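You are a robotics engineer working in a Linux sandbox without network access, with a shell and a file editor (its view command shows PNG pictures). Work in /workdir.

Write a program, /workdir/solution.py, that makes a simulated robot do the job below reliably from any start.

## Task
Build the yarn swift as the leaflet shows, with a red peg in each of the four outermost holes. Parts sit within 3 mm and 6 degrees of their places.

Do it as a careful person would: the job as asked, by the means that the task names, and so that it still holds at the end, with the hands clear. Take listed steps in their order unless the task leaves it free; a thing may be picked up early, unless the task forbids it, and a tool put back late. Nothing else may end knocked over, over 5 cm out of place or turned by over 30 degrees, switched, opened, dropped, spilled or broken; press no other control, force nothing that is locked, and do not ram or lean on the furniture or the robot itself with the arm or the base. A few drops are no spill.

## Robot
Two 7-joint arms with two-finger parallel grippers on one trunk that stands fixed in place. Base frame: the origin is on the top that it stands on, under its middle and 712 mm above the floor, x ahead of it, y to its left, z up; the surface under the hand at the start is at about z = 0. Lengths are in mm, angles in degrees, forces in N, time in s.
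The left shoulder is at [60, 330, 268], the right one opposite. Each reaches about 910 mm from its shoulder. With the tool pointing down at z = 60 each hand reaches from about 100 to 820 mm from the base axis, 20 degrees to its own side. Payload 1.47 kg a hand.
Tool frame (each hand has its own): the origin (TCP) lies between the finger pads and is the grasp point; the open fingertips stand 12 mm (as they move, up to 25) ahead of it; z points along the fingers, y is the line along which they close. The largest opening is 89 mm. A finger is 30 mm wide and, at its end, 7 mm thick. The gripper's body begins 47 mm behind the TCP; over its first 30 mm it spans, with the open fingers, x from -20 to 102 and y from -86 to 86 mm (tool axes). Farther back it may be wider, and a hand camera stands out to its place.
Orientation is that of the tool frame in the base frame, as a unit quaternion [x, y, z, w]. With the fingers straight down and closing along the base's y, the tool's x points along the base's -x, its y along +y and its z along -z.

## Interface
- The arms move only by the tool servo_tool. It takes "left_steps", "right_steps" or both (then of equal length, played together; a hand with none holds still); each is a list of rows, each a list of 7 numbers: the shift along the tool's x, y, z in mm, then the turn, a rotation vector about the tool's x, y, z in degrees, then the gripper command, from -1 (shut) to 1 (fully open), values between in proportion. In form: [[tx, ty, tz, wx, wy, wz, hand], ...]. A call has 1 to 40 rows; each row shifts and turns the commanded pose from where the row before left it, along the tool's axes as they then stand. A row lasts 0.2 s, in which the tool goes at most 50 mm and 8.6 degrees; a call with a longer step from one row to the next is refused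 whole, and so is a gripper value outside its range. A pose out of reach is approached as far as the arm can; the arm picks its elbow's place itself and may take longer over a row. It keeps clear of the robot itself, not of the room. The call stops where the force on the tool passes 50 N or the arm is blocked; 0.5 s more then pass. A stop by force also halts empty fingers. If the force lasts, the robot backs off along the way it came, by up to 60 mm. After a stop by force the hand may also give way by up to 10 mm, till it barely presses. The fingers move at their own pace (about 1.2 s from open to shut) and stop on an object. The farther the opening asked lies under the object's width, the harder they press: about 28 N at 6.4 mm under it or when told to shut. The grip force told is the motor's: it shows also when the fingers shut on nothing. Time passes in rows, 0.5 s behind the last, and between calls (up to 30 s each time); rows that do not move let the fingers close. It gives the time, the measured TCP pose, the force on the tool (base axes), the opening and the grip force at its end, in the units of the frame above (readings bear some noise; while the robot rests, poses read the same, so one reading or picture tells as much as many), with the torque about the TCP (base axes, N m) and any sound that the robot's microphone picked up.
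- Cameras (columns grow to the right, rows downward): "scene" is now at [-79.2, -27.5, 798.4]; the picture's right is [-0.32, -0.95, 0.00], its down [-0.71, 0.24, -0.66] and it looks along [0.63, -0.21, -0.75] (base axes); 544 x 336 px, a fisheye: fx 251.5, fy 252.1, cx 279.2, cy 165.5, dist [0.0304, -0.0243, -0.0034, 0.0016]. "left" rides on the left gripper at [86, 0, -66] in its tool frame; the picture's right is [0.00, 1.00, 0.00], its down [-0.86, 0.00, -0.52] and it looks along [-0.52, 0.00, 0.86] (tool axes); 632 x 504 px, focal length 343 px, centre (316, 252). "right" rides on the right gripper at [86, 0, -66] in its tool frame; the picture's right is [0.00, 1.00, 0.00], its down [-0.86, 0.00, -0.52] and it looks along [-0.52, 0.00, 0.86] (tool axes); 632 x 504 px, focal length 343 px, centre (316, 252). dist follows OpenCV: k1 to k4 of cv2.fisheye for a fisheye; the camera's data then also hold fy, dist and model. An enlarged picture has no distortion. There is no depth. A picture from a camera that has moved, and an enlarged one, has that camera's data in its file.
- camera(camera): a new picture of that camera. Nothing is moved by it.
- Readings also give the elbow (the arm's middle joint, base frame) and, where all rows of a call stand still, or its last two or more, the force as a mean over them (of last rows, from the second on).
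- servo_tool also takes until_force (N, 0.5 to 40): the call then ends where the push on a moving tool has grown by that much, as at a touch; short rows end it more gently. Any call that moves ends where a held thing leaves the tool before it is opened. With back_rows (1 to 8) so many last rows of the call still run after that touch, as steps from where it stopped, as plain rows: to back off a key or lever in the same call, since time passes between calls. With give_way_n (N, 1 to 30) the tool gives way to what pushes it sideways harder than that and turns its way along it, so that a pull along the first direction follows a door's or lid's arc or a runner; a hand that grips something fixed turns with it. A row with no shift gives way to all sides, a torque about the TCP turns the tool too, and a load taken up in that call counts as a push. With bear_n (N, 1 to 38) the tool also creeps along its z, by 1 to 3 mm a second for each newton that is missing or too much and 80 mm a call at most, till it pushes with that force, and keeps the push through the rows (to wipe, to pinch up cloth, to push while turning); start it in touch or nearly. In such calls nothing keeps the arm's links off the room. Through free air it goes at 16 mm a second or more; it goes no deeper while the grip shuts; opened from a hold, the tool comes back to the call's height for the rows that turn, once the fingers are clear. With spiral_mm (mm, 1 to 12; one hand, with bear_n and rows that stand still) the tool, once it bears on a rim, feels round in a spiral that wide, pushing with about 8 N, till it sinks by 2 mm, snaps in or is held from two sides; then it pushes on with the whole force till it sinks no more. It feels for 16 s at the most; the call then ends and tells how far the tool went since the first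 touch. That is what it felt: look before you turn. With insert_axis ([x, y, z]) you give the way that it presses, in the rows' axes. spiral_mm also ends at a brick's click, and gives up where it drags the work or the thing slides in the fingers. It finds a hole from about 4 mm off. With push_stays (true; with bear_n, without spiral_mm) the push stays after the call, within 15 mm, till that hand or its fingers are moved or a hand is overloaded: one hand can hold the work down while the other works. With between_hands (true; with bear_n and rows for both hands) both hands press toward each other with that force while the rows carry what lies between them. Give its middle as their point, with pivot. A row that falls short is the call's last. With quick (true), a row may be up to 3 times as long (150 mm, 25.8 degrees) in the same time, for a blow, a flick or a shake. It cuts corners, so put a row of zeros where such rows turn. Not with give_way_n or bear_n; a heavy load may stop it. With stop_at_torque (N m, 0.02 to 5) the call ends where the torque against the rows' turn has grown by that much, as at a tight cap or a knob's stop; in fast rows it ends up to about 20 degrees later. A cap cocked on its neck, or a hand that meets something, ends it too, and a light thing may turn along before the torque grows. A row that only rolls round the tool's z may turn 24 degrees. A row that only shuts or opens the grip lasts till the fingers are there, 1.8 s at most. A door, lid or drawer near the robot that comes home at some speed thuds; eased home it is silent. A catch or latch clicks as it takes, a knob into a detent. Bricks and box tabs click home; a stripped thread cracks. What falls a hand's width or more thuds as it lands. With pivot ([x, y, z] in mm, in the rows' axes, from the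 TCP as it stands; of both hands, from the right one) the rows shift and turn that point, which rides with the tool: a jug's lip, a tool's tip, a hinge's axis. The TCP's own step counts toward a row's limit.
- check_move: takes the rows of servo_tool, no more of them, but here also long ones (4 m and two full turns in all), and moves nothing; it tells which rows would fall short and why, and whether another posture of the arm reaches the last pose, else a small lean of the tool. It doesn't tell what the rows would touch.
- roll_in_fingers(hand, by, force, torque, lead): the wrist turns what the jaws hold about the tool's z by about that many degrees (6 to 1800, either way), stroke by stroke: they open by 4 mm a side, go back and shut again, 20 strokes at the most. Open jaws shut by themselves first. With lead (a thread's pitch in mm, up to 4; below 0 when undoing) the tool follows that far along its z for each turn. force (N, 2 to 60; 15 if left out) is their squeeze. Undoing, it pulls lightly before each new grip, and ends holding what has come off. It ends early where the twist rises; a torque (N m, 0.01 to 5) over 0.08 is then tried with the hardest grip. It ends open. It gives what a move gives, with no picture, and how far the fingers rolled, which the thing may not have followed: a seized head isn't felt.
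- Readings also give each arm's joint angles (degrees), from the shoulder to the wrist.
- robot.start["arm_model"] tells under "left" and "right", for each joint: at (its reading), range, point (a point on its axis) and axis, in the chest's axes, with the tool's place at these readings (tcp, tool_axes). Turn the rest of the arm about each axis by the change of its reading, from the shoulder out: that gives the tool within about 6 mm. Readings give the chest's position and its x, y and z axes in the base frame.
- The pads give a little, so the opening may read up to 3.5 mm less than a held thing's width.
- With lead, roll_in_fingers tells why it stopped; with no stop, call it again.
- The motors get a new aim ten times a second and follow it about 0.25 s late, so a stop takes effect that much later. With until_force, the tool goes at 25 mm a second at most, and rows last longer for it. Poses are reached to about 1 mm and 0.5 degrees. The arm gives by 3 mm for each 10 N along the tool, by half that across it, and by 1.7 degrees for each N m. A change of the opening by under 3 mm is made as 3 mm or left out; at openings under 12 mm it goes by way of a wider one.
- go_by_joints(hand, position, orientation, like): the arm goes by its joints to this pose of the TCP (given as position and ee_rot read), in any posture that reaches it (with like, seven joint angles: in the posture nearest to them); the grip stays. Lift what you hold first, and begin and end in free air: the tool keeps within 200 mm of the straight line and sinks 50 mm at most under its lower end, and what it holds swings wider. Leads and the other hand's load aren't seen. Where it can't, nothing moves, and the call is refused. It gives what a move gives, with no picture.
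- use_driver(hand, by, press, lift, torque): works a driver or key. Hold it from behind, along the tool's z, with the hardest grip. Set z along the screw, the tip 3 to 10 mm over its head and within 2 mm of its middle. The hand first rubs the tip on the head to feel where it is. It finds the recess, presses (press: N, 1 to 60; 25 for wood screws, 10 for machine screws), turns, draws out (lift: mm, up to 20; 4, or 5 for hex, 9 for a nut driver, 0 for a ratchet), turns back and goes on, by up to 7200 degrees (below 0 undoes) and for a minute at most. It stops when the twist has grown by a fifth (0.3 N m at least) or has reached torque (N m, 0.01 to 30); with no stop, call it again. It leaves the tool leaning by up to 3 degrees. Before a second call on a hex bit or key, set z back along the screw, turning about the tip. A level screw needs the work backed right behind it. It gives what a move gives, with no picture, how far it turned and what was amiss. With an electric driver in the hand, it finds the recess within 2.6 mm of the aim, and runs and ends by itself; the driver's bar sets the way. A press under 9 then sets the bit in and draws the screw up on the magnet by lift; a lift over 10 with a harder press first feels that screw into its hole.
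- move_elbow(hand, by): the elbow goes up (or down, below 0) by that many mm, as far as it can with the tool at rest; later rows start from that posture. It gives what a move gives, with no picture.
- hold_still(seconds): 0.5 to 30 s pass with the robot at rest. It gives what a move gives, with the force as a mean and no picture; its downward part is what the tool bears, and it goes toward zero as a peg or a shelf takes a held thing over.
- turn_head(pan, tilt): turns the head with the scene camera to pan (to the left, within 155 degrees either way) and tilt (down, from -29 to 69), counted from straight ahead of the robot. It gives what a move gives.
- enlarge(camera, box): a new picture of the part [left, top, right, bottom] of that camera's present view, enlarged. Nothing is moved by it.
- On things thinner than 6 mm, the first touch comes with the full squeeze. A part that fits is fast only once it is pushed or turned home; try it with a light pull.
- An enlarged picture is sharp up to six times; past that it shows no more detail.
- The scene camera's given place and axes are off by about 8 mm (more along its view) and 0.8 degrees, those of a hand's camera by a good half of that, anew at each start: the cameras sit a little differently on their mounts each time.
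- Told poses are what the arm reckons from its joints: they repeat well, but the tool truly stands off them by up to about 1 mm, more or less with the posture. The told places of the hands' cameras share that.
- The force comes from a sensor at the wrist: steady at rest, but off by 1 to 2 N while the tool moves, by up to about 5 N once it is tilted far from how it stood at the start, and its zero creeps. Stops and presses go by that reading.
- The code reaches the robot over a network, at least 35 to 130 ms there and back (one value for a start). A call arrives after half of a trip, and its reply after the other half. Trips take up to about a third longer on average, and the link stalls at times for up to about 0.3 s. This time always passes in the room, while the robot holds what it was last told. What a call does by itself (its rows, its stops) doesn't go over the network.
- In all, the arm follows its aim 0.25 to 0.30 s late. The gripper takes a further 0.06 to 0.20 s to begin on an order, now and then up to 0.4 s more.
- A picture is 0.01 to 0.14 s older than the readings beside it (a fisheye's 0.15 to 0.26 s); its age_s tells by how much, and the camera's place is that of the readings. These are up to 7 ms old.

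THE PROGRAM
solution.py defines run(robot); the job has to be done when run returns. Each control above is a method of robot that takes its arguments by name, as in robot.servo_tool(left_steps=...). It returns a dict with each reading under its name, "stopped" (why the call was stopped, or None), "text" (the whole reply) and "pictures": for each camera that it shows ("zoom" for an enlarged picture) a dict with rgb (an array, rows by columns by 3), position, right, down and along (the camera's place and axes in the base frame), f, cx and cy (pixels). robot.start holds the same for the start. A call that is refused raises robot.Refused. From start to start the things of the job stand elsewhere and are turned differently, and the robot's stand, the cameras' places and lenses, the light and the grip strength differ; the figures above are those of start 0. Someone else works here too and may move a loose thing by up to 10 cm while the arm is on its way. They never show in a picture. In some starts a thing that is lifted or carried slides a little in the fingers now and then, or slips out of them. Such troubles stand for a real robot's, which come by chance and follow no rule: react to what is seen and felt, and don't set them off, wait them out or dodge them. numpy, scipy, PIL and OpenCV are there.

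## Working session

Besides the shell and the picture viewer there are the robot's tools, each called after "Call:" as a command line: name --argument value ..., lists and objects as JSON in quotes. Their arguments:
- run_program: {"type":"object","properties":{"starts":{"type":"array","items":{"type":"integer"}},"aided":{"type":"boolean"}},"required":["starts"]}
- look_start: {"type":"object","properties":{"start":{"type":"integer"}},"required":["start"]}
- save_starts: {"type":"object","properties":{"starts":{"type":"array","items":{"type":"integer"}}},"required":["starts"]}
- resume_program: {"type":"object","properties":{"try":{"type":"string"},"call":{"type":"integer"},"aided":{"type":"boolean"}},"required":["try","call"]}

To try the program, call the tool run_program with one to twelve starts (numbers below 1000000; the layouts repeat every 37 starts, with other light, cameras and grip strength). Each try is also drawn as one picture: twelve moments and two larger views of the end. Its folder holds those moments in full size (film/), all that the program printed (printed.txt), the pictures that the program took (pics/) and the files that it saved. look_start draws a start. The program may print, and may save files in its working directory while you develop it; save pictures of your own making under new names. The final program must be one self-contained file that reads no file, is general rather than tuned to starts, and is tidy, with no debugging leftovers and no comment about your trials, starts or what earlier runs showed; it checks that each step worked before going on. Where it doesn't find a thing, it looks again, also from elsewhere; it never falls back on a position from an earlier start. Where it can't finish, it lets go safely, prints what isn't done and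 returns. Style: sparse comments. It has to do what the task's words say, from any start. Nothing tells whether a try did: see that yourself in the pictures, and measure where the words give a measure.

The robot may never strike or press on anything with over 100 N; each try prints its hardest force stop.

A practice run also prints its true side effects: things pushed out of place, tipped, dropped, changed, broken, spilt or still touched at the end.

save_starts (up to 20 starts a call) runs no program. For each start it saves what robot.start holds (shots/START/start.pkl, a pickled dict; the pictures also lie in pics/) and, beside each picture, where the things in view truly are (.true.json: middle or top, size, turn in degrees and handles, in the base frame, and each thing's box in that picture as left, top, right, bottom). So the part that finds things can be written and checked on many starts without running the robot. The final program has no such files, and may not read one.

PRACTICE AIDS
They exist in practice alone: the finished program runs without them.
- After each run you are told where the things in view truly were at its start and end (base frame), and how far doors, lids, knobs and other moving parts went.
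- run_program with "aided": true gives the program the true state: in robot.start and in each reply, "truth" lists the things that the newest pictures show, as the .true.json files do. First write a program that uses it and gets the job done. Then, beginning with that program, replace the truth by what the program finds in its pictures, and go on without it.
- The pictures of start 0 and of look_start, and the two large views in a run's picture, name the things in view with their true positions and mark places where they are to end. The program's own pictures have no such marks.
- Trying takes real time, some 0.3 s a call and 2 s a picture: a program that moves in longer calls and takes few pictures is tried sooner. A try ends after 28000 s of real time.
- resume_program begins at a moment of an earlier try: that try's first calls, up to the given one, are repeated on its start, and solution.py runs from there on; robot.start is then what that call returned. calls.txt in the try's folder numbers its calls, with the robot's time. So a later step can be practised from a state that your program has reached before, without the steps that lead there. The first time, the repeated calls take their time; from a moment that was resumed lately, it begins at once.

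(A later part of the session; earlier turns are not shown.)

```bash
cd /workdir && cat src/g_handle.py
```

```text
# ---------------------------------------------------------------- handling

HOVER = 30
FINGER_ROOM = ((24, 8), (12, 6), (12, 3), (7, 1.5))  # spare opening and margin, the best first

Plan = namedtuple("Plan", "grip width spare way_out seat")


def is_upright(pose):
    return abs(pose[2, 2]) > 0.7


def grips(shape, pose):
    """Ways to hold a shape as it lies: cost, tool pose and the width between the fingers."""
    axes, leans, rolls = pose[:3, :3], (0, 15, 30, -15, -30), (0,)

    def pinch(origin, along, yaw, pitch, width, depth):
        corner = np.clip(pitch / 3, -15, 15)
        rise = (15 - abs(corner)) * abs(np.sin(np.radians(pitch)))
        return (origin @ tool_pose((along, 0, rise - depth), yaw, pitch)
                @ shift(-corner, 0, -finger_reach(width)))

    if shape.is_round and abs(axes[2, 2]) > 0.5:
        origin = pose @ turn(x=0 if axes[2, 2] > 0 else 180)
        width = 2 * shape.half[0]
        for yaw, pitch in itertools.product(range(0, 360, 15), leans):
            if shape is COLLAR:
                yield abs(pitch) / 8, pinch(origin, 0, yaw, pitch, width, 7), width
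            else:
                yield abs(pitch) / 8, origin @ tool_pose((0, 0, 33), yaw, pitch), width
        if abs(axes[2, 2]) > 0.9:
            return
    if shape.is_round:
        along, across = axes[:, 2], unit(np.cross(UP, axes[:, 2]))
        width, height = 2 * shape.half[0], shape.half[0]
        spots = (0,) if shape is COLLAR else (26, *range(-40, 47, 12))
        leans, gaps, rolls = leans + (45, -45, -60), (1.5, height - 2.5), (0, 15, -15)
    else:
        k = 1 if abs(axes[2, 1]) < abs(axes[2, 2]) else 2
        along, across = axes[:, 0], axes[:, k] * np.sign(np.cross(axes[:, 0], axes[:, k])[2])
        width, height = 2 * shape.half[k], shape.half[3 - k]
        spots = [side * (shape.half[1] + d) for d in range(23, int(0.7 * shape.half[0]), 15)
                 for side in (-1, 1)]
        gaps = (2.5, 6, height)
    origin = frame(np.column_stack([along, across, np.cross(along, across)]), pose[:3, 3])
    for spot, yaw, pitch, gap in itertools.product(spots, (0, 180), leans, gaps):
        if shape is PEG:
            width = 2 * np.interp(spot + np.arange(-15, 16), *shape.profile.T[::-1]).max()
        for roll in rolls if gap == gaps[-1] else (0,):
            yield (abs(pitch) / 6 + abs(roll) / 4 + abs(abs(spot) - abs(spots[0])) / 8 + gap / 2,
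                   pinch(origin @ turn(x=roll), spot, yaw, pitch, width, height - gap), width)


def alike(shape):
    """The turns after which a shape looks the same."""
    flips = (0, 180) if shape is COLLAR else (0,)
    return [turn(z=spin) @ turn(x=flip)
            for spin in range(0, 360, 15 if shape.is_round else 180) for flip in flips]


class Handler(Bench):
    """Takes parts and puts them into seats."""

    def load(self, part, grip, width, sag=15):
        """The hand and the part in it, also where it would be after sliding down."""
        body = apply(inv(grip), part.shape.body)
        return np.vstack([hand_points(width), body, body[::3] + sag * Z])

    def puts(self, grip, seats):
        """For a grip: cost and seat of each way round in which the part can be put down."""
        for rank, seat in enumerate(seats):
            pose = seat.pose
            for symmetry in alike(seat.shape):
                put = pose @ symmetry @ grip
                if angle(put[:3, 2], -UP) < 33 and abs(put[2, 1]) < 0.15:
                    cost = rank / 2 + self.arm.strain(put) + 20 * abs(put[2, 1])
                    if np.isfinite(cost):
                        yield cost, seat.turned(symmetry)

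    def has_room(self, part, seat, grip, width):
        return is_clear(column(seat.pose @ grip, seat.depth + HOVER), hand_points(width + 12),
                        self.obstacles(part) + self.ground + seat.beside, 0.5)

    def way_out(self, part, pick, width):
        """Shifts that free a part: upward, and aside first if anything is over it."""
        body, load = part.shape.body, self.load(part, inv(part.pose) @ pick, width, 0)
        things, fixed = self.things(part), self.fixtures + self.keep_out
        rise = 25 + next((z for z in range(5, 120, 5)
                          if is_clear([lifted(part.pose, z)], body, things + self.ground, 2)), 5)
        if self.is_mounted(part):
            out = shift(*part.pose[:3, 2] * part.pose[2, 2] * 15)
            return [out, lifted(out, rise - 15)]
        up = column(lifted(pick, 10), 150)
        if is_clear(up, load, fixed, 5) and is_clear(up, load, things, -1.5):
            return [shift(z=rise)]
        for margin, distance, slope, direction in itertools.product(
                (1, -2), (15, 30, 60, 100), (0, 0.6), range(0, 360, 30)):
            aside = apply(turn(z=direction), (1, 0, slope)) * distance
            slide = [shift(*aside * t + 4 * UP) @ pick for t in np.linspace(0.3, 1, 6)]
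            if (is_clear(slide, load, things + fixed, margin)
                    and is_clear(column(lifted(slide[-1], 10), 150), load, things + fixed, 5)
                    and np.isfinite(self.arm.strain(slide[-1]))):
                return [shift(z=4), shift(*aside + 4 * UP), shift(*aside + rise * UP)]
        return None

    def picks(self, part, pose):
        """Cost, tool pose, width and spare opening of each grip that has room if a part lies so."""
        solids = self.obstacles(part) + self.helping
        for cost, pick, width in grips(part.shape, pose):
            cost += self.arm.strain(pick) + 3 * max(0, self.setbacks - 1) * RANDOM.random()
            if np.isfinite(cost) and is_clear([pick], hand_points(width), self.ground + solids, 0):
                way_in = [backed(pick, distance) for distance in range(0, 81, 16)]
                for cramp, (spare, margin) in enumerate(FINGER_ROOM):
                    hand = hand_points(width + spare)
                    if is_clear([pick], hand, self.ground, 0) and is_clear(way_in, hand, solids, margin):
                        yield cost + 1.5 * cramp, pick, width, spare
                        break

    def plan(self, part, seats):
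        """A grip and a seat such that the arm can take the part and put it there."""
        arm, picks, options = self.arm, list(self.picks(part, part.pose)), []
        for n, (cost, pick, _, _) in enumerate(picks):
            grip, spin = inv(part.pose) @ pick, arm.to_polar(pick)[3]
            for put_cost, seat in self.puts(grip, seats):
                spinning = abs(arm.to_polar(seat.pose @ grip)[3] - spin) / 150
                options.append((cost + put_cost + spinning, n, seat))
        failures = np.zeros(len(picks))
        for total, n, seat in sorted(options, key=lambda option: option[0]):
            _, pick, width, spare = picks[n]
            grip = inv(part.pose) @ pick
            if failures[n] >= 4 or not self.has_room(part, seat, grip, width):
                continue
            way_out = self.way_out(part, pick, width)
            approach = way_out and self.free_route(backed(pick, 80), width + spare)
            carry = approach and self.route(way_out[-1] @ pick,
                                            lifted(seat.pose @ grip, seat.depth + HOVER),
                                            self.load(part, grip, width), self.obstacles(part))
            if carry and arm.can_follow(approach, [pick], carry, [seat.pose @ grip]):
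                note('plan', part.name, '%.1f' % total, failures.sum(), spare, way_out[-1][:3, 3], arm.to_polar(pick), arm.to_polar(seat.pose @ grip), 'z %.0f' % carry[0][2, 3])  #D
                return Plan(grip, width, spare, way_out, seat)
            failures[n] += 1 if approach and arm.can_follow(approach, [pick]) else 4
            if np.count_nonzero(failures) > 30:
                break
        note('no plan', part.name, len(picks), len(options), failures.sum())  #D
        return None

    def take(self, part, plan):
        arm, views = self.arm, []
        arm.set_fingers(plan.width + plan.spare)
        if not self.go(backed(part.pose @ plan.grip, 80)):
            raise Trouble(f"there is no way to the {part.name}")
        doubtful = not part.shape.is_round or part.shape is SPINDLE and not is_upright(part.pose)
        for distance in (40, 0):
            views.append(arm.look())
            views.append(arm.zoom(views[-1], part.centre, 55))
            if not (self.locate(part, [part.pose], views)
                    and support([(views[-2], part.shape, part.pose, self.hiding(part))]) > 0.5
                    or self.helping):
                self.forget(part)
                raise Trouble(f"the {part.name} isn't where it was seen")
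            pick, top = part.pose @ plan.grip, part.pose[:, 2]
            if doubtful and not distance and not self.helping:
                self.locate(part, [part.pose, part.pose @ turn(x=180)], views[1::2])
                if top @ part.pose[:, 2] < 0:
                    raise Trouble(f"the {part.name} lies the other way up")
            arm.move([backed(pick, distance + 38), backed(pick, distance)], stride=5, touch=6)
            if arm.pose[2, 3] > pick[2, 3] + distance + 3:
                raise Trouble(f"the fingers met something above the {part.name}")
        arm.shut(plan.width)
        note('shut', arm.opening, plan.width, moved(part.pose @ plan.grip, arm.pose))  #D
        self.held, self.width, self.in_hand = part, arm.opening, inv(arm.pose) @ part.pose
        self.in_hand[1, 3] = 0
        self.dismiss_helper()
        way_out = [step @ arm.pose for step in plan.way_out]
        if any(hole.is_near(part, 30, 20, 42) for hole in self.holes):
            arm.move(way_out[:1], stride=1)
        arm.move(way_out, stride=10)
        self.close_look(None, apply(arm.pose, self.in_hand[:3, 3]))

    def is_holding(self):
        return self.held is not None and self.arm.opening > self.width - 8

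    def measure_held(self, views):
        """Sees how the part sits in the fingers, in which it may have slid or swung."""
        part, tool = self.held, self.arm.pose
        if not self.is_holding():
            raise Trouble(f"the {part.name} slipped out of the fingers")
        pads = tool @ shift(z=finger_reach(self.width) - 10)
        play = 1.5 if part.shape.is_round else 0.4
        sigma = (3, 0.5, 3, play, 4, play)
        part.pose = tool @ self.in_hand
        slid = [shift(z=-drop) @ pads @ turn(y=swing) @ inv(pads) @ part.pose
                for drop in (0, 7, 14, 21, 28, -7) for swing in range(-28, 29, 7)]
        share = self.locate(part, [part.pose], views, sigma, pads)
        if share < SURE and not (self.locate(part, slid + [part.pose], views, sigma, pads) or share):
            raise Trouble(f"the {part.name} can't be made out in the fingers")
        self.in_hand = inv(tool) @ part.pose

    def measure_swift(self, base, views):
        """Measures the feet, then the arms, which turn and rock; tells whether the base is seen."""
        built = self.built_parts()
        stages = [(built[:2], built, (1, 1, 0.5, 0, 0, 0.3)),
                  (built[4:], built[4:], (1.5, 1.5, 0.3, 1, 1, 1.5))]
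        for bar in sorted(built[4:6], key=lambda bar: bar is base) if built[5:] else ():
            group = [bar] + [peg for peg in built[6:] if abs(apply(inv(bar.pose), peg.centre)[1]) < 30]
            stages.append((group, group, (0.5, 0.5, 0.3, 0.5, 2, 1)))
        for group, movers, sigma in stages:
            if group:
                items = [(part.shape, part.pose, self.hiding(part)) for part in group]
                share, motion = fit(items, views, level(group[0].pose), sigma)
                note('swift', group[0].name, len(group), '%.2f' % share, moved(group[0].pose, motion @ group[0].pose), truth(group[0], motion @ group[0].pose))  #D
                for part in movers if share > ENOUGH else ():
                    part.pose = motion @ part.pose
        return share > ENOUGH

    def close_look(self, base, point):
        """Measures the held part and its base in the same pictures; tells if the base was seen."""
        view = self.arm.look()
        views = [view, self.arm.zoom(view, point, 55)]
        self.measure_held(views)
        return base is None or self.measure_swift(base, views)

    def carry(self, seat):
        part, grip = self.held, inv(self.in_hand)
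        path = self.route(self.arm.pose, lifted(seat.pose @ grip, seat.depth + HOVER),
                          self.load(part, grip, self.width), self.obstacles(part))
        if not path or not self.arm.can_follow(path, [seat.pose @ grip]):
            return False
        self.arm.move(path, stride=30)
        return True

    def align(self, seat):
        """Brings the held part to just above the mouth of its seat."""
        part, arm = self.held, self.arm
        bottom = -Z * part.shape.half[2]
        for attempt in range(9):
            if not self.close_look(seat.base, apply(seat.pose, bottom) + UP * (seat.depth + 15)):
                raise Trouble("the swift isn't as it was seen")
            goal = lifted(seat.pose, seat.depth + 4)
            if seat.base and part.shape in (COLLAR, PLAIN_ARM, TEAL_ARM):
                goal[:2, 3] = apply(self.spindle.pose, Z * SPINDLE.half[2])[:2]
            error = apply(goal, bottom) - apply(part.pose, bottom)
            askew = norm(untwist(goal @ inv(part.pose))[3:])
            note('align', error, '%.1f' % askew)  #D
            if norm(error[:2]) < 0.5 + 0.1 * attempt and abs(error[2]) < 1.5 and askew < 1.2:
                return
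            if not self.has_room(part, seat, inv(self.in_hand), self.width - 6):
                raise Trouble(f"the {part.name} sits too far askew in the fingers")
            target = goal @ inv(self.in_hand)
            if arm.move([lifted(target, max(6, -error[2])), target], stride=4, touch=8):
                arm.move([lifted(arm.pose, 15)], stride=8)
        raise Trouble(f"the {part.name} can't be lined up")

    def shoulder_gap(self, seat):
        """How far a peg has still to go into its hole; infinite if its tip isn't in it."""
        if not self.close_look(seat.base, seat.pose[:3, 3] - 20 * UP):
            return np.inf
        eye, mouth = apply(inv(self.held.pose), [(self.arm.pose @ CAMERA_MOUNT)[:3, 3], apply(
            seat.base.pose @ seat.offset, PEG_SHOULDER * Z)])
        # The mouth truly lies where the line of sight to it meets the peg's axis.
        sight = mouth - eye
        met = eye - sight * (eye[:2] @ sight[:2]) / (sight[:2] @ sight[:2])
        note('gap %.1f miss %.1f off %.1f' % (PEG_SHOULDER - met[2], norm(met[:2]), norm(mouth[:2])), truth(self.held, self.held.pose))  #D
        is_in = norm(met[:2]) < 1.4 and norm(mouth[:2]) < 2.5 and met[2] > 2 - PEG.half[2]
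        return PEG_SHOULDER - met[2] if is_in else np.inf

    def lower_peg(self, seat):
        """Works a peg into its hole in a slow zigzag; tells whether its shoulder rests.

        The arms tip at the least push, and any jolt between peg and arm throws the pegs out.
        """
        peg, arm = self.held, self.arm
        start, sway = arm.pose, 1.6 * seat.base.pose[:3, 0]
        depths = peg.centre[2] - seat.pose[2, 3] - seat.depth + np.arange(-1.6, 6, 0.3)
        path = [shift(*sway * (-1) ** n - depth * UP) @ start for n, depth in enumerate(depths)]
        touched = arm.move(path + [lifted(start, -depths[-1] - 0.2)], stride=1.5, touch=5)
        gap = self.shoulder_gap(seat)
        for more in (1.4, 0.5):
            if not touched and 0.8 < gap < np.inf:
                drop = max(gap + more, peg.centre[2] - self.true_place(seat)[2, 3] - 0.5)
                touched = arm.move([lifted(arm.pose, -drop)], stride=1.5, touch=5)
                gap = self.shoulder_gap(seat)
        return gap < 1.5 and seat.is_near(peg, 4, 5)

    def lower(self, seat):
        """Lowers the held part until it rests; tells whether it went into its seat."""
        part, arm = self.held, self.arm
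        if seat.base and part.shape is PEG:
            return self.lower_peg(seat)
        end = shift(*self.true_place(seat)[:3, 3] - 1.5 * UP - part.centre) @ arm.pose
        touched = arm.move([end], stride=2, touch=5)
        for way in (X, -X, Y, -Y, 2 * X, -2 * X, 2 * Y, -2 * Y):
            left = arm.pose[2, 3] - end[2, 3]
            if not touched or left < 3.5 or not seat.depth:
                break
            aside = shift(*seat.pose[:3, :3] @ way * 0.8) @ end
            touched = arm.move([lifted(aside, left), lifted(aside, left - 3), end], stride=2, touch=7)
        seen = self.close_look(seat.base, seat.pose[:3, 3] - UP * part.shape.half[2] / 2)
        note('lowered', touched, arm.pose[:3, 3] - end[:3, 3], untwist(inv(seat.pose) @ part.pose))  #D
        return seen and seat.is_near(part, 4, 5)

    def true_place(self, seat):
        """A seat's pose if the spindle stands straight and the arms lie as in the leaflet."""
        if seat.base is None:
            return seat.pose
        hub = level(self.foot.pose)
        base = inv(hub) @ seat.base.pose
        return hub @ shift(z=base[2, 3]) @ turn(z=45 * round(heading(base[:, 0]) / 45)) @ seat.offset

    def straighten(self, seat):
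        """Draws the seated part, and with it the spindle and the arms, to its true place."""
        part, arm, hub = self.held, self.arm, self.foot.centre
        for _ in range(3):
            place, rotor = self.true_place(seat), self.built_parts()[4:]
            error = (place[:3, 3] - part.centre) * (1, 1, 0)
            swing = 0 if part.shape.is_round else wrap(heading(place[:, 0]) - heading(part.pose[:, 0]))
            path = [shift(*error) @ swung(part.centre, swing) @ arm.pose]
            for bar in rotor[:2] if self.loose_parts() == [part] else ():
                lag = wrap(heading(bar.pose[:, 0]) - heading(self.stack[3].pose[:, 0]), 90)
                note('lag', bar.name, '%.2f' % lag)  #D
                if bar is not seat.base and abs(lag) > 0.5:
                    path.insert(0, swung(hub, -np.sign(lag) * LAP_PLAY) @ path[0])
            note('straighten', error, '%.2f' % swing)  #D
            if norm(error) < 1 and abs(swing) < 0.3 and len(path) == 1 or not is_clear(
                    path, hand_points(self.width + 12), self.fixtures + self.keep_out, 1):
                return
            arm.move(path, stride=1.5, touch=4)
            if norm(error) > 4 and part.shape is PEG:
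                swing = heading(place[:3, 3] - hub) - heading(part.centre - hub)
            for other in rotor if abs(swing) > LAP_PLAY else ():
                other.pose = swung(hub, swing) @ other.pose
            self.close_look(seat.base, place[:3, 3])

    def release(self):
        part, self.held = self.held, None
        self.arm.set_fingers(self.arm.opening + 12)
        self.arm.move([lifted(self.arm.pose, 60)], stride=15)
        return part

    def insert(self, seat):
        """Puts the part that hovers over its seat into it, and sees that it stays there."""
        part, arm = self.held, self.arm
        for _ in range(3):
            self.align(seat)
            above = lifted(arm.pose, 5)
            if self.lower(seat):
                break
            arm.move([above], stride=2)
        else:
            raise Trouble(f"the {part.name} doesn't go in")
        if seat.base and part.shape is not CROSS_FOOT:
            self.straighten(seat)
        self.release()
        view = arm.look()
        views = [view, arm.zoom(view, part.centre, 60)]
        if seat.base:
            self.measure_swift(seat.base, views)
        if not self.locate(part, [seat.pose], views):
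            part.pose = None
            raise Trouble(f"the {part.name} isn't where it was put")
        if seat.base and part.shape in (COLLAR, PLAIN_ARM):
            self.track(self.spindle, views)

    def fetch(self, part, plan):
        self.take(part, plan)
        if not self.carry(plan.seat):
            raise Trouble(f"there is no way for the {part.name}")

    def transfer(self, part, seats):
        """Moves a part into one of the seats; tells whether there was a way to try."""
        plan = self.plan(part, seats)
        if plan:
            self.fetch(part, plan)
            self.insert(plan.seat)
            self.arm.raise_elbow()
        return plan is not None

    def station(self, roll=0, radius=555, height=230, lean=90):
        """Where the other hand holds a part: level, and pointing along the mat."""
        azimuth = -65 * np.sign(self.idle.base[1])
        return self.idle.from_polar((azimuth, radius, height, 0, 0, -lean)) @ turn(z=roll)

    def helper_path(self):
        midway = self.station(0, 400, 300, 45)
        return (self.idle.sweep(self.parked, midway)[::2]
                + self.idle.sweep(midway, self.station(0, 510))[::2])

    def dismiss_helper(self):
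        if self.helping:
            helper, self.helping = self.idle, []
            helper.set_fingers(50)
            helper.move([helper.pose @ shift(z=-45)], stride=15)
            helper.move(self.helper_path()[::-1])

    def hand_over(self, seat, before, after):
        """Gives the hovering part to the other hand, which then rolls it over."""
        part, arm, helper = self.held, self.arm, self.idle
        self.close_look(None, seat.pose[:3, 3] + HOVER * UP)
        if not self.has_room(part, seat, inv(self.in_hand), self.width - 6):
            raise Trouble(f"the {part.name} sits too far askew in the fingers")
        arm.move([seat.pose @ inv(self.in_hand)], stride=10)
        self.helping = hand_solids(self.station(after), 25)
        helper.set_fingers(50)
        helper.move(self.helper_path() + [self.station(before, 510)])
        helper.move([self.station(before)], stride=5, touch=10)
        helper.shut(2 * part.shape.half.min())
        self.release()
        arm.move([lifted(arm.pose, 70)])
        helper.move([self.station(0), self.station(after)])
        part.pose = self.station(after) @ inv(self.station(before)) @ seat.pose

    def turn_over(self, part):
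        """Leaves a part right way up in the other hand; tells whether there was a way to try."""
        is_pin = part.shape in (PEG, SPINDLE)
        upright = level(self.station() @ turn(y=-90)) @ (
            shift(12, 0, 28) if is_pin else shift(part.shape.half[0] - 10))
        for before, after in itertools.permutations((0, 90, -90), 2):
            if part.shape is not COLLAR and is_pin == (after == 0):
                offered = self.station(before) @ inv(self.station(after)) @ upright
                plan = self.plan(part, [Seat(part.shape, None, offered, 0,
                                             hand_solids(self.station(before), 50))])
                if plan:
                    self.fetch(part, plan)
                    self.hand_over(plan.seat, before, after)
                    return True
        return False
```

```bash
cd /workdir && cat src/f_bench.py
```

```text
# ---------------------------------------------------------------- the bench

ENOUGH, SURE = 0.58, 0.78  # of a shape's edges borne out: for it to count as seen, beyond doubt


class Part:
    def __init__(self, name, shape, pose=None):
        self.name, self.shape, self.pose = name, shape, pose

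    @property
    def solids(self):
        return [] if self.pose is None else [s.moved(self.pose) for s in self.shape.solids]

    @property
    def centre(self):
        return self.pose[:3, 3]


def level(pose):
    return shift(*pose[:3, 3]) @ turn(z=heading(pose[:, 0]))


class Seat:
    """A place for a part: on which other part, how placed on that, and how far it slides in."""

    def __init__(self, shape, base, offset, depth=0, beside=()):
        self.shape, self.base, self.offset, self.depth = shape, base, offset, depth
        self.beside = list(beside)

    def turned(self, symmetry):
        return Seat(self.shape, self.base, self.offset @ symmetry, self.depth, self.beside)

    @property
    def pose(self):
        if self.base is None:
            return self.offset
        if self.base.pose is None:
            return None
        pose = level(self.base.pose) @ self.offset
        return lifted(pose, (self.base.pose @ self.offset - pose)[2, 3])

    def is_near(self, part, across=8.0, along=100.0, tilt=20.0):
        if part.shape is not self.shape or part.pose is None or self.pose is None:
            return False
        off = inv(self.pose if self.base is None else self.base.pose @ self.offset) @ part.pose
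        upright = abs(off[2, 2]) if self.shape is COLLAR else off[2, 2]
        return norm(off[:2, 3]) < across and abs(off[2, 3]) < along \
            and upright > np.cos(np.radians(tilt))

    def holds(self, part):
        along = 4.0 if self.shape is PEG else 2.5
        tilt = 8.0 if self.shape is TEAL_ARM else 5.0  # a single peg may tip it
        return self.is_near(part, 4.5, along, tilt) and (self.shape.is_round or abs(
            wrap(heading(part.pose[:, 0]) - heading(self.pose[:, 0]), 180)) < 20)

    def leaning(self):
        """Poses of a pin that stands askew here."""
        tip = shift(z=self.shape.half[2])
        return [self.pose @ inv(tip) @ shift(z=tilt / 3) @ turn(z=way) @ turn(x=tilt) @ tip
                for tilt in range(6, 40, 4) for way in range(0, 360, 10)]


def loose_play(shape):
    """How far a searched pose may be off, in mm and degrees."""
    return 3, 3, 2, 3, 3, 0 if shape.is_round else 2


def is_green(tones):
    return (tones[..., 0] < -0.13) & (tones[..., 1] < -0.05) & (tones[..., 1] > -0.4)


def table_grid(pitch):
    x, y = np.meshgrid(np.arange(0, 520, pitch), np.arange(-1000, 1000, pitch))
    return np.stack([x, y, np.full(x.shape, MAT_TOP)], -1)


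def largest_patch(mask):
    mask = cv2.morphologyEx(mask.astype(np.uint8), cv2.MORPH_OPEN, np.ones((3, 3)))
    count, labels = cv2.connectedComponents(cv2.dilate(mask, np.ones((15, 15))))
    return (labels == np.bincount(labels.ravel(), mask.ravel(), count).argmax()) & (mask > 0)


def mat_from_head(robot):
    """Roughly where the green mat lies."""
    grid = table_grid(5)
    for pan in (0, -35, 35):
        robot.turn_head(pan=pan, tilt=62)
        robot.hold_still(seconds=0.5)
        picture = robot.camera(camera="scene")["pictures"]["scene"]
        axes = np.array([picture[k] for k in ("right", "down", "along")])
        rays = (grid - picture["position"]) @ axes.T
        off_axis = np.arctan2(norm(rays[..., :2]), rays[..., 2])[..., None]
        pixels = unit(rays[..., :2]) * off_axis * picture["f"] + (picture["cx"], picture["cy"])
        rgb = cv2.blur(np.asarray(picture["rgb"], np.float32), (3, 3))
        mat = largest_patch(is_green(log_tones(cv2.remap(rgb, np.float32(pixels), None,
                                                         cv2.INTER_LINEAR))))
        if mat.sum() > 800:
            return grid[mat]
    raise Trouble("the green mat is not in sight")


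def mat_in_views(views):
    """The pose that covers most green, and the share of the mat that is seen green there."""
    grid, found = table_grid(4), []
    for yaw in range(-10, 11):
        turned = shift(265) @ turn(z=yaw) @ shift(-265)
        green = np.zeros(grid.shape[:2], bool)
        for view in views:
            pixels = np.float32(view.project(apply(turned, grid)))
            green |= is_green(cv2.remap(view.tones, pixels, None, cv2.INTER_NEAREST))
        share = cv2.blur(cv2.blur(np.float32(green), (71, 191)), (5, 5))
        centre = apply(turned, grid.reshape(-1, 3)[share.argmax()])
        found.append((shift(*centre[:2]) @ turn(z=yaw), share.max()))
    return max(found, key=lambda result: result[1])


class Bench:
    """What is known of the things on the table, and the means to look at them and move there."""

    def __init__(self, robot):
        self.robot, self.arm, self.held = robot, None, None
        self.parts, self.stack, self.holes = [], [], []
        self.helping = []  # the other hand's solids, while it is over the mat
        self.false_finds, self.setbacks = [], 0

    def start(self):
        readings = dict(self.robot.start)
        arms = [Arm(self.robot, name, readings) for name in ("left", "right")]
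        patch = mat_from_head(self.robot)
        side = np.sign(patch[:, 1].mean())
        self.arm, self.idle = arms if side > 0 else arms[::-1]
        inner_end = side * np.percentile(side * patch[:, 1], 0.5)
        self.board = shift(np.percentile(patch[:, 0], 99) - 138, inner_end + side * 380)
        note('head', self.board[:3, 3])  #D
        self.park_idle_arm(-side)
        self.furnish()
        self.arm.move([lifted(self.arm.pose, max(0, 330 - self.arm.pose[2, 3]))])
        for _ in range(3):
            views = self.survey()
            self.board, share = mat_in_views(views)
            note('mat', untwist(self.board), share)  #D
            self.furnish()
            if share > 0.65 and self.calibrate(views):
                break
        else:
            raise Trouble("the board could not be measured")
        tones = np.vstack([view.tones[is_green(view.tones)] for view in views])
        self.tint = np.median(tones, 0)
        self.list_parts()
        self.take_stock(views)

    def list_parts(self):
        self.foot = foot = Part("bottom foot", BOTTOM_FOOT, self.board @ JIG)
        self.spindle = Part("spindle", SPINDLE, self.board @ SPINDLE_STAND)
        plain, teal = Part("plain arm", PLAIN_ARM), Part("teal arm", TEAL_ARM)
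        self.parts = [foot, Part("cross foot", CROSS_FOOT), self.spindle, Part("collar", COLLAR),
                      plain, teal] + [Part("peg", PEG, self.board @ at) for at in PEG_STANDS]
        self.stack = [Seat(CROSS_FOOT, foot, turn(z=90), 24),
                      Seat(SPINDLE, foot, shift(z=36), 20),
                      Seat(COLLAR, foot, shift(z=23), 68),
                      Seat(PLAIN_ARM, foot, shift(z=43) @ turn(z=45), 46),
                      Seat(TEAL_ARM, plain, turn(z=90), 46)]
        self.holes = [Seat(PEG, bar, shift(side * PEG_HOLES[-1], 0, 40), 15)
                      for bar in (plain, teal) for side in (-1, 1)]

    def park_idle_arm(self, side):
        idle = self.idle
        y = side * max(abs(idle.base[1]), side * self.board[1, 3] + 650)
        spot = np.array([340.0, y, 330.0])
        away = idle.to_polar(idle.pose)
        away[1], away[2] = min(away[1], 480), max(away[2], 300)
        away = idle.from_polar(away)
        self.parked = tool_pose(spot, heading(spot - idle.base))
        idle.move([away] + idle.sweep(away, self.parked)[::2])

    def furnish(self):
        """The things that stay put: table and mat, stands, leaflet, walls, the robot itself."""
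        def on_board(solids):
            return [solid.moved(self.board) for solid in solids]

        self.ground = [box((-1500, 1500), (-1500, 1500), (-200, 0))]
        self.ground += on_board([box((-140, 140), (-380, 380), (-100, MAT_TOP))])
        self.stands = [Seat(PEG, None, self.board @ at, 15) for at in PEG_STANDS]
        self.stands.append(Seat(SPINDLE, None, self.board @ SPINDLE_STAND, 22))
        self.blocks = on_board(
            [Solid(shift(*stand[:2, 3], 14), (12, 12, 8)) for stand in PEG_STANDS] +
            [Solid(shift(*SPINDLE_STAND[:2, 3], 17), (13, 13, 11))] +
            [box((-6, 46), (s * 98, s * 117), (6, 16)) for s in (-1, 1)])
        self.fixtures = on_board([Solid(shift(145) @ turn(y=28) @ shift(8, 0, 152), (8, 213, 152))])
        self.fixtures += [post(-15, 0, 50, (0, 90)), post(-25, 0, 50, (90, 800))]
        self.keep_out = on_board([box((270, 600), (-1500, 1500), (170, 900)),
                                  box((370, 600), (-1500, 1500), (0, 900)),
                                  box((240, 600), (-212, 212), (0, 120)),
                                  box((-600, 600), (890, 1200), (0, 900))])
        self.keep_out.append(post(-10, 0, 61, (0, 95)))
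        for x, y, _ in (self.arm.base, self.idle.base):
            self.fixtures += [post(x, y, 63, (0, 12)), post(x, y, 47, (0, 330))]
            self.keep_out += [post(x, y, 69, (0, 330)),
                              box((x - 150, x + 80), (y - 35, y + 35), (34, 90))]
        if self.idle.pose[2, 3] < 400:
            self.keep_out.append(box((-300, 105), (-90, 90), (-500, 15)).moved(self.idle.pose))

    def things(self, *but):
        return self.blocks + [s for part in self.parts if part not in but for s in part.solids]

    def hiding(self, *but):
        return self.things(*but) + self.fixtures + self.helping

    def obstacles(self, *but):
        return self.things(*but) + self.fixtures + self.keep_out

    def route(self, start, end, points, solids, floor=0.0):
        """Up, round the arm's base and down again, no higher than leaves room."""
        lowest = max(start[2, 3], floor)
        untouched = [solid for solid in solids if is_clear([start], points, [solid], 0.0)]
        for margin, rise in itertools.product((15, 7), (0, 20, 45, 75, 110, 160, 220)):
            a = lifted(start, lowest + rise - start[2, 3])
            b = lifted(end, max(0, lowest + rise - end[2, 3]))
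            if not (is_clear(column(start, a[2, 3] - start[2, 3]), points, untouched, 0.0)
                    and is_clear(column(end, b[2, 3] - end[2, 3]), points, solids, 1.0)):
                continue
            for lag, bulge in itertools.product((0, 35, -35), (0, 40, -40, 90, -90, -170)):
                sweep = self.arm.sweep(a, b, bulge, lag)
                steps = np.arange(len(sweep))
                margins = np.minimum(margin, 2 + 5 * np.minimum(steps, steps[::-1]))
                if is_clear(sweep, points, solids + self.ground, margins) and (
                        bulge == lag == 0 or np.isfinite(max(map(self.arm.strain, sweep[1:-1])))):
                    return sweep[::2] + [end]
        return None

    def free_route(self, end, opening):
        start = self.arm.pose
        floor = 200 if norm(start[:2, 3] - end[:2, 3]) > 60 else 0
        return self.route(start, end, hand_points(opening), self.obstacles() + self.helping, floor)

    def go(self, end):
        """Takes the empty hand to a pose; tells whether there was a way."""
        if not np.isfinite(self.arm.strain(end)):
            return False
        path = self.free_route(end, self.arm.opening)
        if not path or not self.arm.can_follow(path):
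            note('no way', untwist(end), bool(path))  #D
            return False
        self.arm.move(path)
        return True

    def survey(self, x=115, spin=None, span=330):
        """Views from above along the board; with a spin, from the side."""
        spots = [apply(self.board, (x, y, 330)) for y in np.linspace(-span, span, 3 + span // 200)]
        if self.arm.pose[1, 3] > self.board[1, 3]:
            spots.reverse()
        self.arm.set_fingers(89)
        views = [self.arm.look() for spot in spots
                 if self.go(tool_pose(spot, heading(spot - self.arm.base) + spin if spin else 0))]
        if not views:
            raise Trouble("the hand can't get to where it sees the board")
        return views

    def calibrate(self, views):
        """Finds the camera's mount error and the board from the mat's outline and grid."""
        views, error = list(views), self.arm.mount_error
        for y, spin in ((60, 110), (0, 0), (-60, -110)):
            spot = apply(self.board, (40, y, 200))
            if self.go(tool_pose(spot, heading(spot - self.arm.base) + spin)):
                if not spin:
                    self.arm.raise_elbow()
                views.append(self.arm.look())
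        outline = [(MAT_EDGE, np.eye(4)), (BOTTOM_FOOT, JIG)] + [(PEG, p) for p in PEG_STANDS]

        def refine(guess, shapes, reaches):
            def layout(x):
                error[:] = (guess + x)[:6]
                board = self.board @ twist((guess + x)[6:])
                return [(view, shape, board @ at, ()) for view in views for shape, at in shapes]
            return guess + adjust(layout, (3, 3, 8, 0.5, 0.5, 0.5, 8, 8, 0, 0, 0, 1), reaches)

        for _ in range(3):
            x = refine(np.zeros(12), outline, (22, 10, 4, 1.5))
            x = refine(x, [(MAT_GRID, np.eye(4))], (1.5, 1.5))
            board = self.board @ twist(x[6:])
            shares = [support([(view, MAT_GRID, board, ())]) for view in views]
            rim = support([(view, MAT_EDGE, board, ()) for view in views])
            note('cal', x, untwist(board), np.array(shares), '%.2f' % rim)  #D
            if sorted(shares)[1] > 0.3 and rim > 0.3:
                self.board = board
                self.furnish()
                return True
        return False

    def follow_board(self, views):
        """The board lies loose: if it was pushed, all that is on it is looked for further on."""
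        board, others = self.board, self.hiding()
        for shape, reaches in ((MAT_EDGE, (20, 8, 3, 1)), (MAT_GRID, (1.5, 1.5))):
            share, motion = fit([(shape, board, others)], views, board, (6, 6, 0, 0, 0, 1), reaches)
            board = motion @ board
        note('board', '%.2f' % share, moved(self.board, board))  #D
        if share > 0.35:
            for part in self.parts:
                if part.pose is not None:
                    part.pose = board @ inv(self.board) @ part.pose
            self.board = board
            self.furnish()

    def fits(self, part, guesses, views, sigma=None, pivot=None):
        """The support and the pose found near each guess, the best first."""
        shape, others = part.shape, self.hiding(part)
        sigma = sigma or ((3, 3, 1.5, 1.5, 1.5, 0) if shape.is_round else (3, 3, 1.5, 0.7, 1, 2))
        found = []
        for guess in guesses:
            share, motion = fit([(shape, guess, others)], views,
                                guess if pivot is None else pivot, sigma)
            found.append((share, motion @ guess))
        return sorted(found, key=lambda result: -result[0])

    def locate(self, part, guesses, views, sigma=None, pivot=None, least=ENOUGH):
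        """Takes the pose near the guesses that the views bear out best; gives its support, or 0."""
        for share, pose in self.fits(part, guesses, views, sigma, pivot)[:1]:
            note('locate' if share > least else 'MISS', part.name, [v.id for v in views], len(guesses), '%.2f' % share, moved(guesses[0] if part.pose is None else part.pose, pose), truth(part, pose))  #D
            if share > least:
                part.pose = pose
                return share
        return 0.0

    def track(self, part, views):
        return part.pose is not None and self.locate(part, [part.pose], views)

    def inspect(self, part, guess):
        """Looks from near by whether a part lies as guessed."""
        arm, centre, views = self.arm, guess[:3, 3], []
        offset = (centre - arm.base) * (1, 1, 0)
        spot = arm.base + unit(offset) * np.clip(norm(offset), 220, 620) + 200 * UP
        spot[0] = min(spot[0], self.board[0, 3] + 115)
        for spin in (45, -45, 0, 110, -110):
            if len(views) < 2 and self.go(tool_pose(spot, heading(spot - arm.base) + spin)):
                views.append(arm.zoom(arm.look(), centre, part.shape.half.max() + 25))
        return views and self.locate(part, [guess, guess @ turn(x=180)], views,
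                                     loose_play(part.shape), least=0.68)

    def find(self, part, views):
        """Searches the views for a part: first where it belongs, then however it may lie."""
        shape = part.shape
        seats = [seat for seat in self.stack + self.holes + self.stands
                 if seat.shape is shape and seat.pose is not None
                 and not any(map(seat.is_near, self.parts))]
        yaws = range(-15, 16, 3) if shape is PLAIN_ARM else (0,)
        if self.locate(part, [seat.pose @ turn(z=yaw) for seat in seats for yaw in yaws], views):
            return
        twins = [solid for other in self.parts if other.shape.colour == shape.colour
                 for solid in other.solids]
        evidence = [Evidence(view, shape.colour, self.tint, self.things(), self.fixtures + twins)
                    for view in views]
        corners = np.array([(-90, -650), (600, 650)]) + (0, self.board[1, 3])
        guesses = search(shape, evidence, lying(shape, evidence, *corners))
        if shape is PEG:
            guesses += search(shape, evidence, [pose for seat in seats for pose in seat.leaning()])
        if shape is not COLLAR:
            guesses += [guess @ turn(x=180) for guess in guesses]
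        if shape is SPINDLE:
            guesses += search_by_top(shape, evidence, *corners)
        bearers = self.hiding() + self.ground
        found = [(share, pose) for share, pose in self.fits(part, guesses, views, loose_play(shape))
                 if share > 0.35 and not is_clear([pose], shape.body, bearers, 8)
                 and is_clear([pose], np.zeros((1, 3)), self.keep_out, -10)]
        for _ in range(min(3, len(found))):
            share, pose = max(((share - self.doubt(shape, pose), pose) for share, pose in found),
                              key=lambda result: result[0])
            note('find', part.name, len(guesses), '%.2f' % share, truth(part, pose))  #D
            if share > SURE and shape is not SPINDLE:
                part.pose = pose
            if part.pose is not None or share < 0.2 or self.inspect(part, pose):
                return
            self.false_finds.append((shape, pose))

    def doubt(self, shape, pose):
        return 0.3 * any(other is shape and norm(place[:3, 3] - pose[:3, 3]) < 8
                         for other, place in self.false_finds)

    def forget(self, part):
        self.false_finds.append((part.shape, part.pose))
        part.pose = None

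    def is_mounted(self, part):
        """Whether a part is on the hub, or stands in a hole or a stand, however badly."""
        return norm((part.centre - self.foot.centre)[:2]) < 8 or any(
            seat.is_near(part, 30, 20, 42) for seat in self.holes + self.stands)

    def is_filled(self, seat):
        return any(seat.holds(part) for part in self.parts if part is not self.held)

    def steps_done(self):
        return max((n for n, seat in enumerate(self.stack, 1) if self.is_filled(seat)), default=0)

    def built_parts(self):
        pegs = [part for part in self.parts
                if part is not self.held and any(hole.holds(part) for hole in self.holes)]
        return self.parts[:self.steps_done() + 1] + pegs

    def loose_parts(self):
        built = self.built_parts()
        return [part for part in self.parts if part not in built]

    def take_stock(self, views):
        """Measures all parts anew. Those built in under the arms may be hidden, but can't leave."""
        self.follow_board(views)
        done = self.steps_done()
        captive = self.parts[:min(done + 1, 4)] if done else []
        lost = [part for part in self.parts if not self.track(part, views) and part not in captive]
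        for part in lost:
            part.pose = None
        for part in lost:
            self.find(part, views)
```

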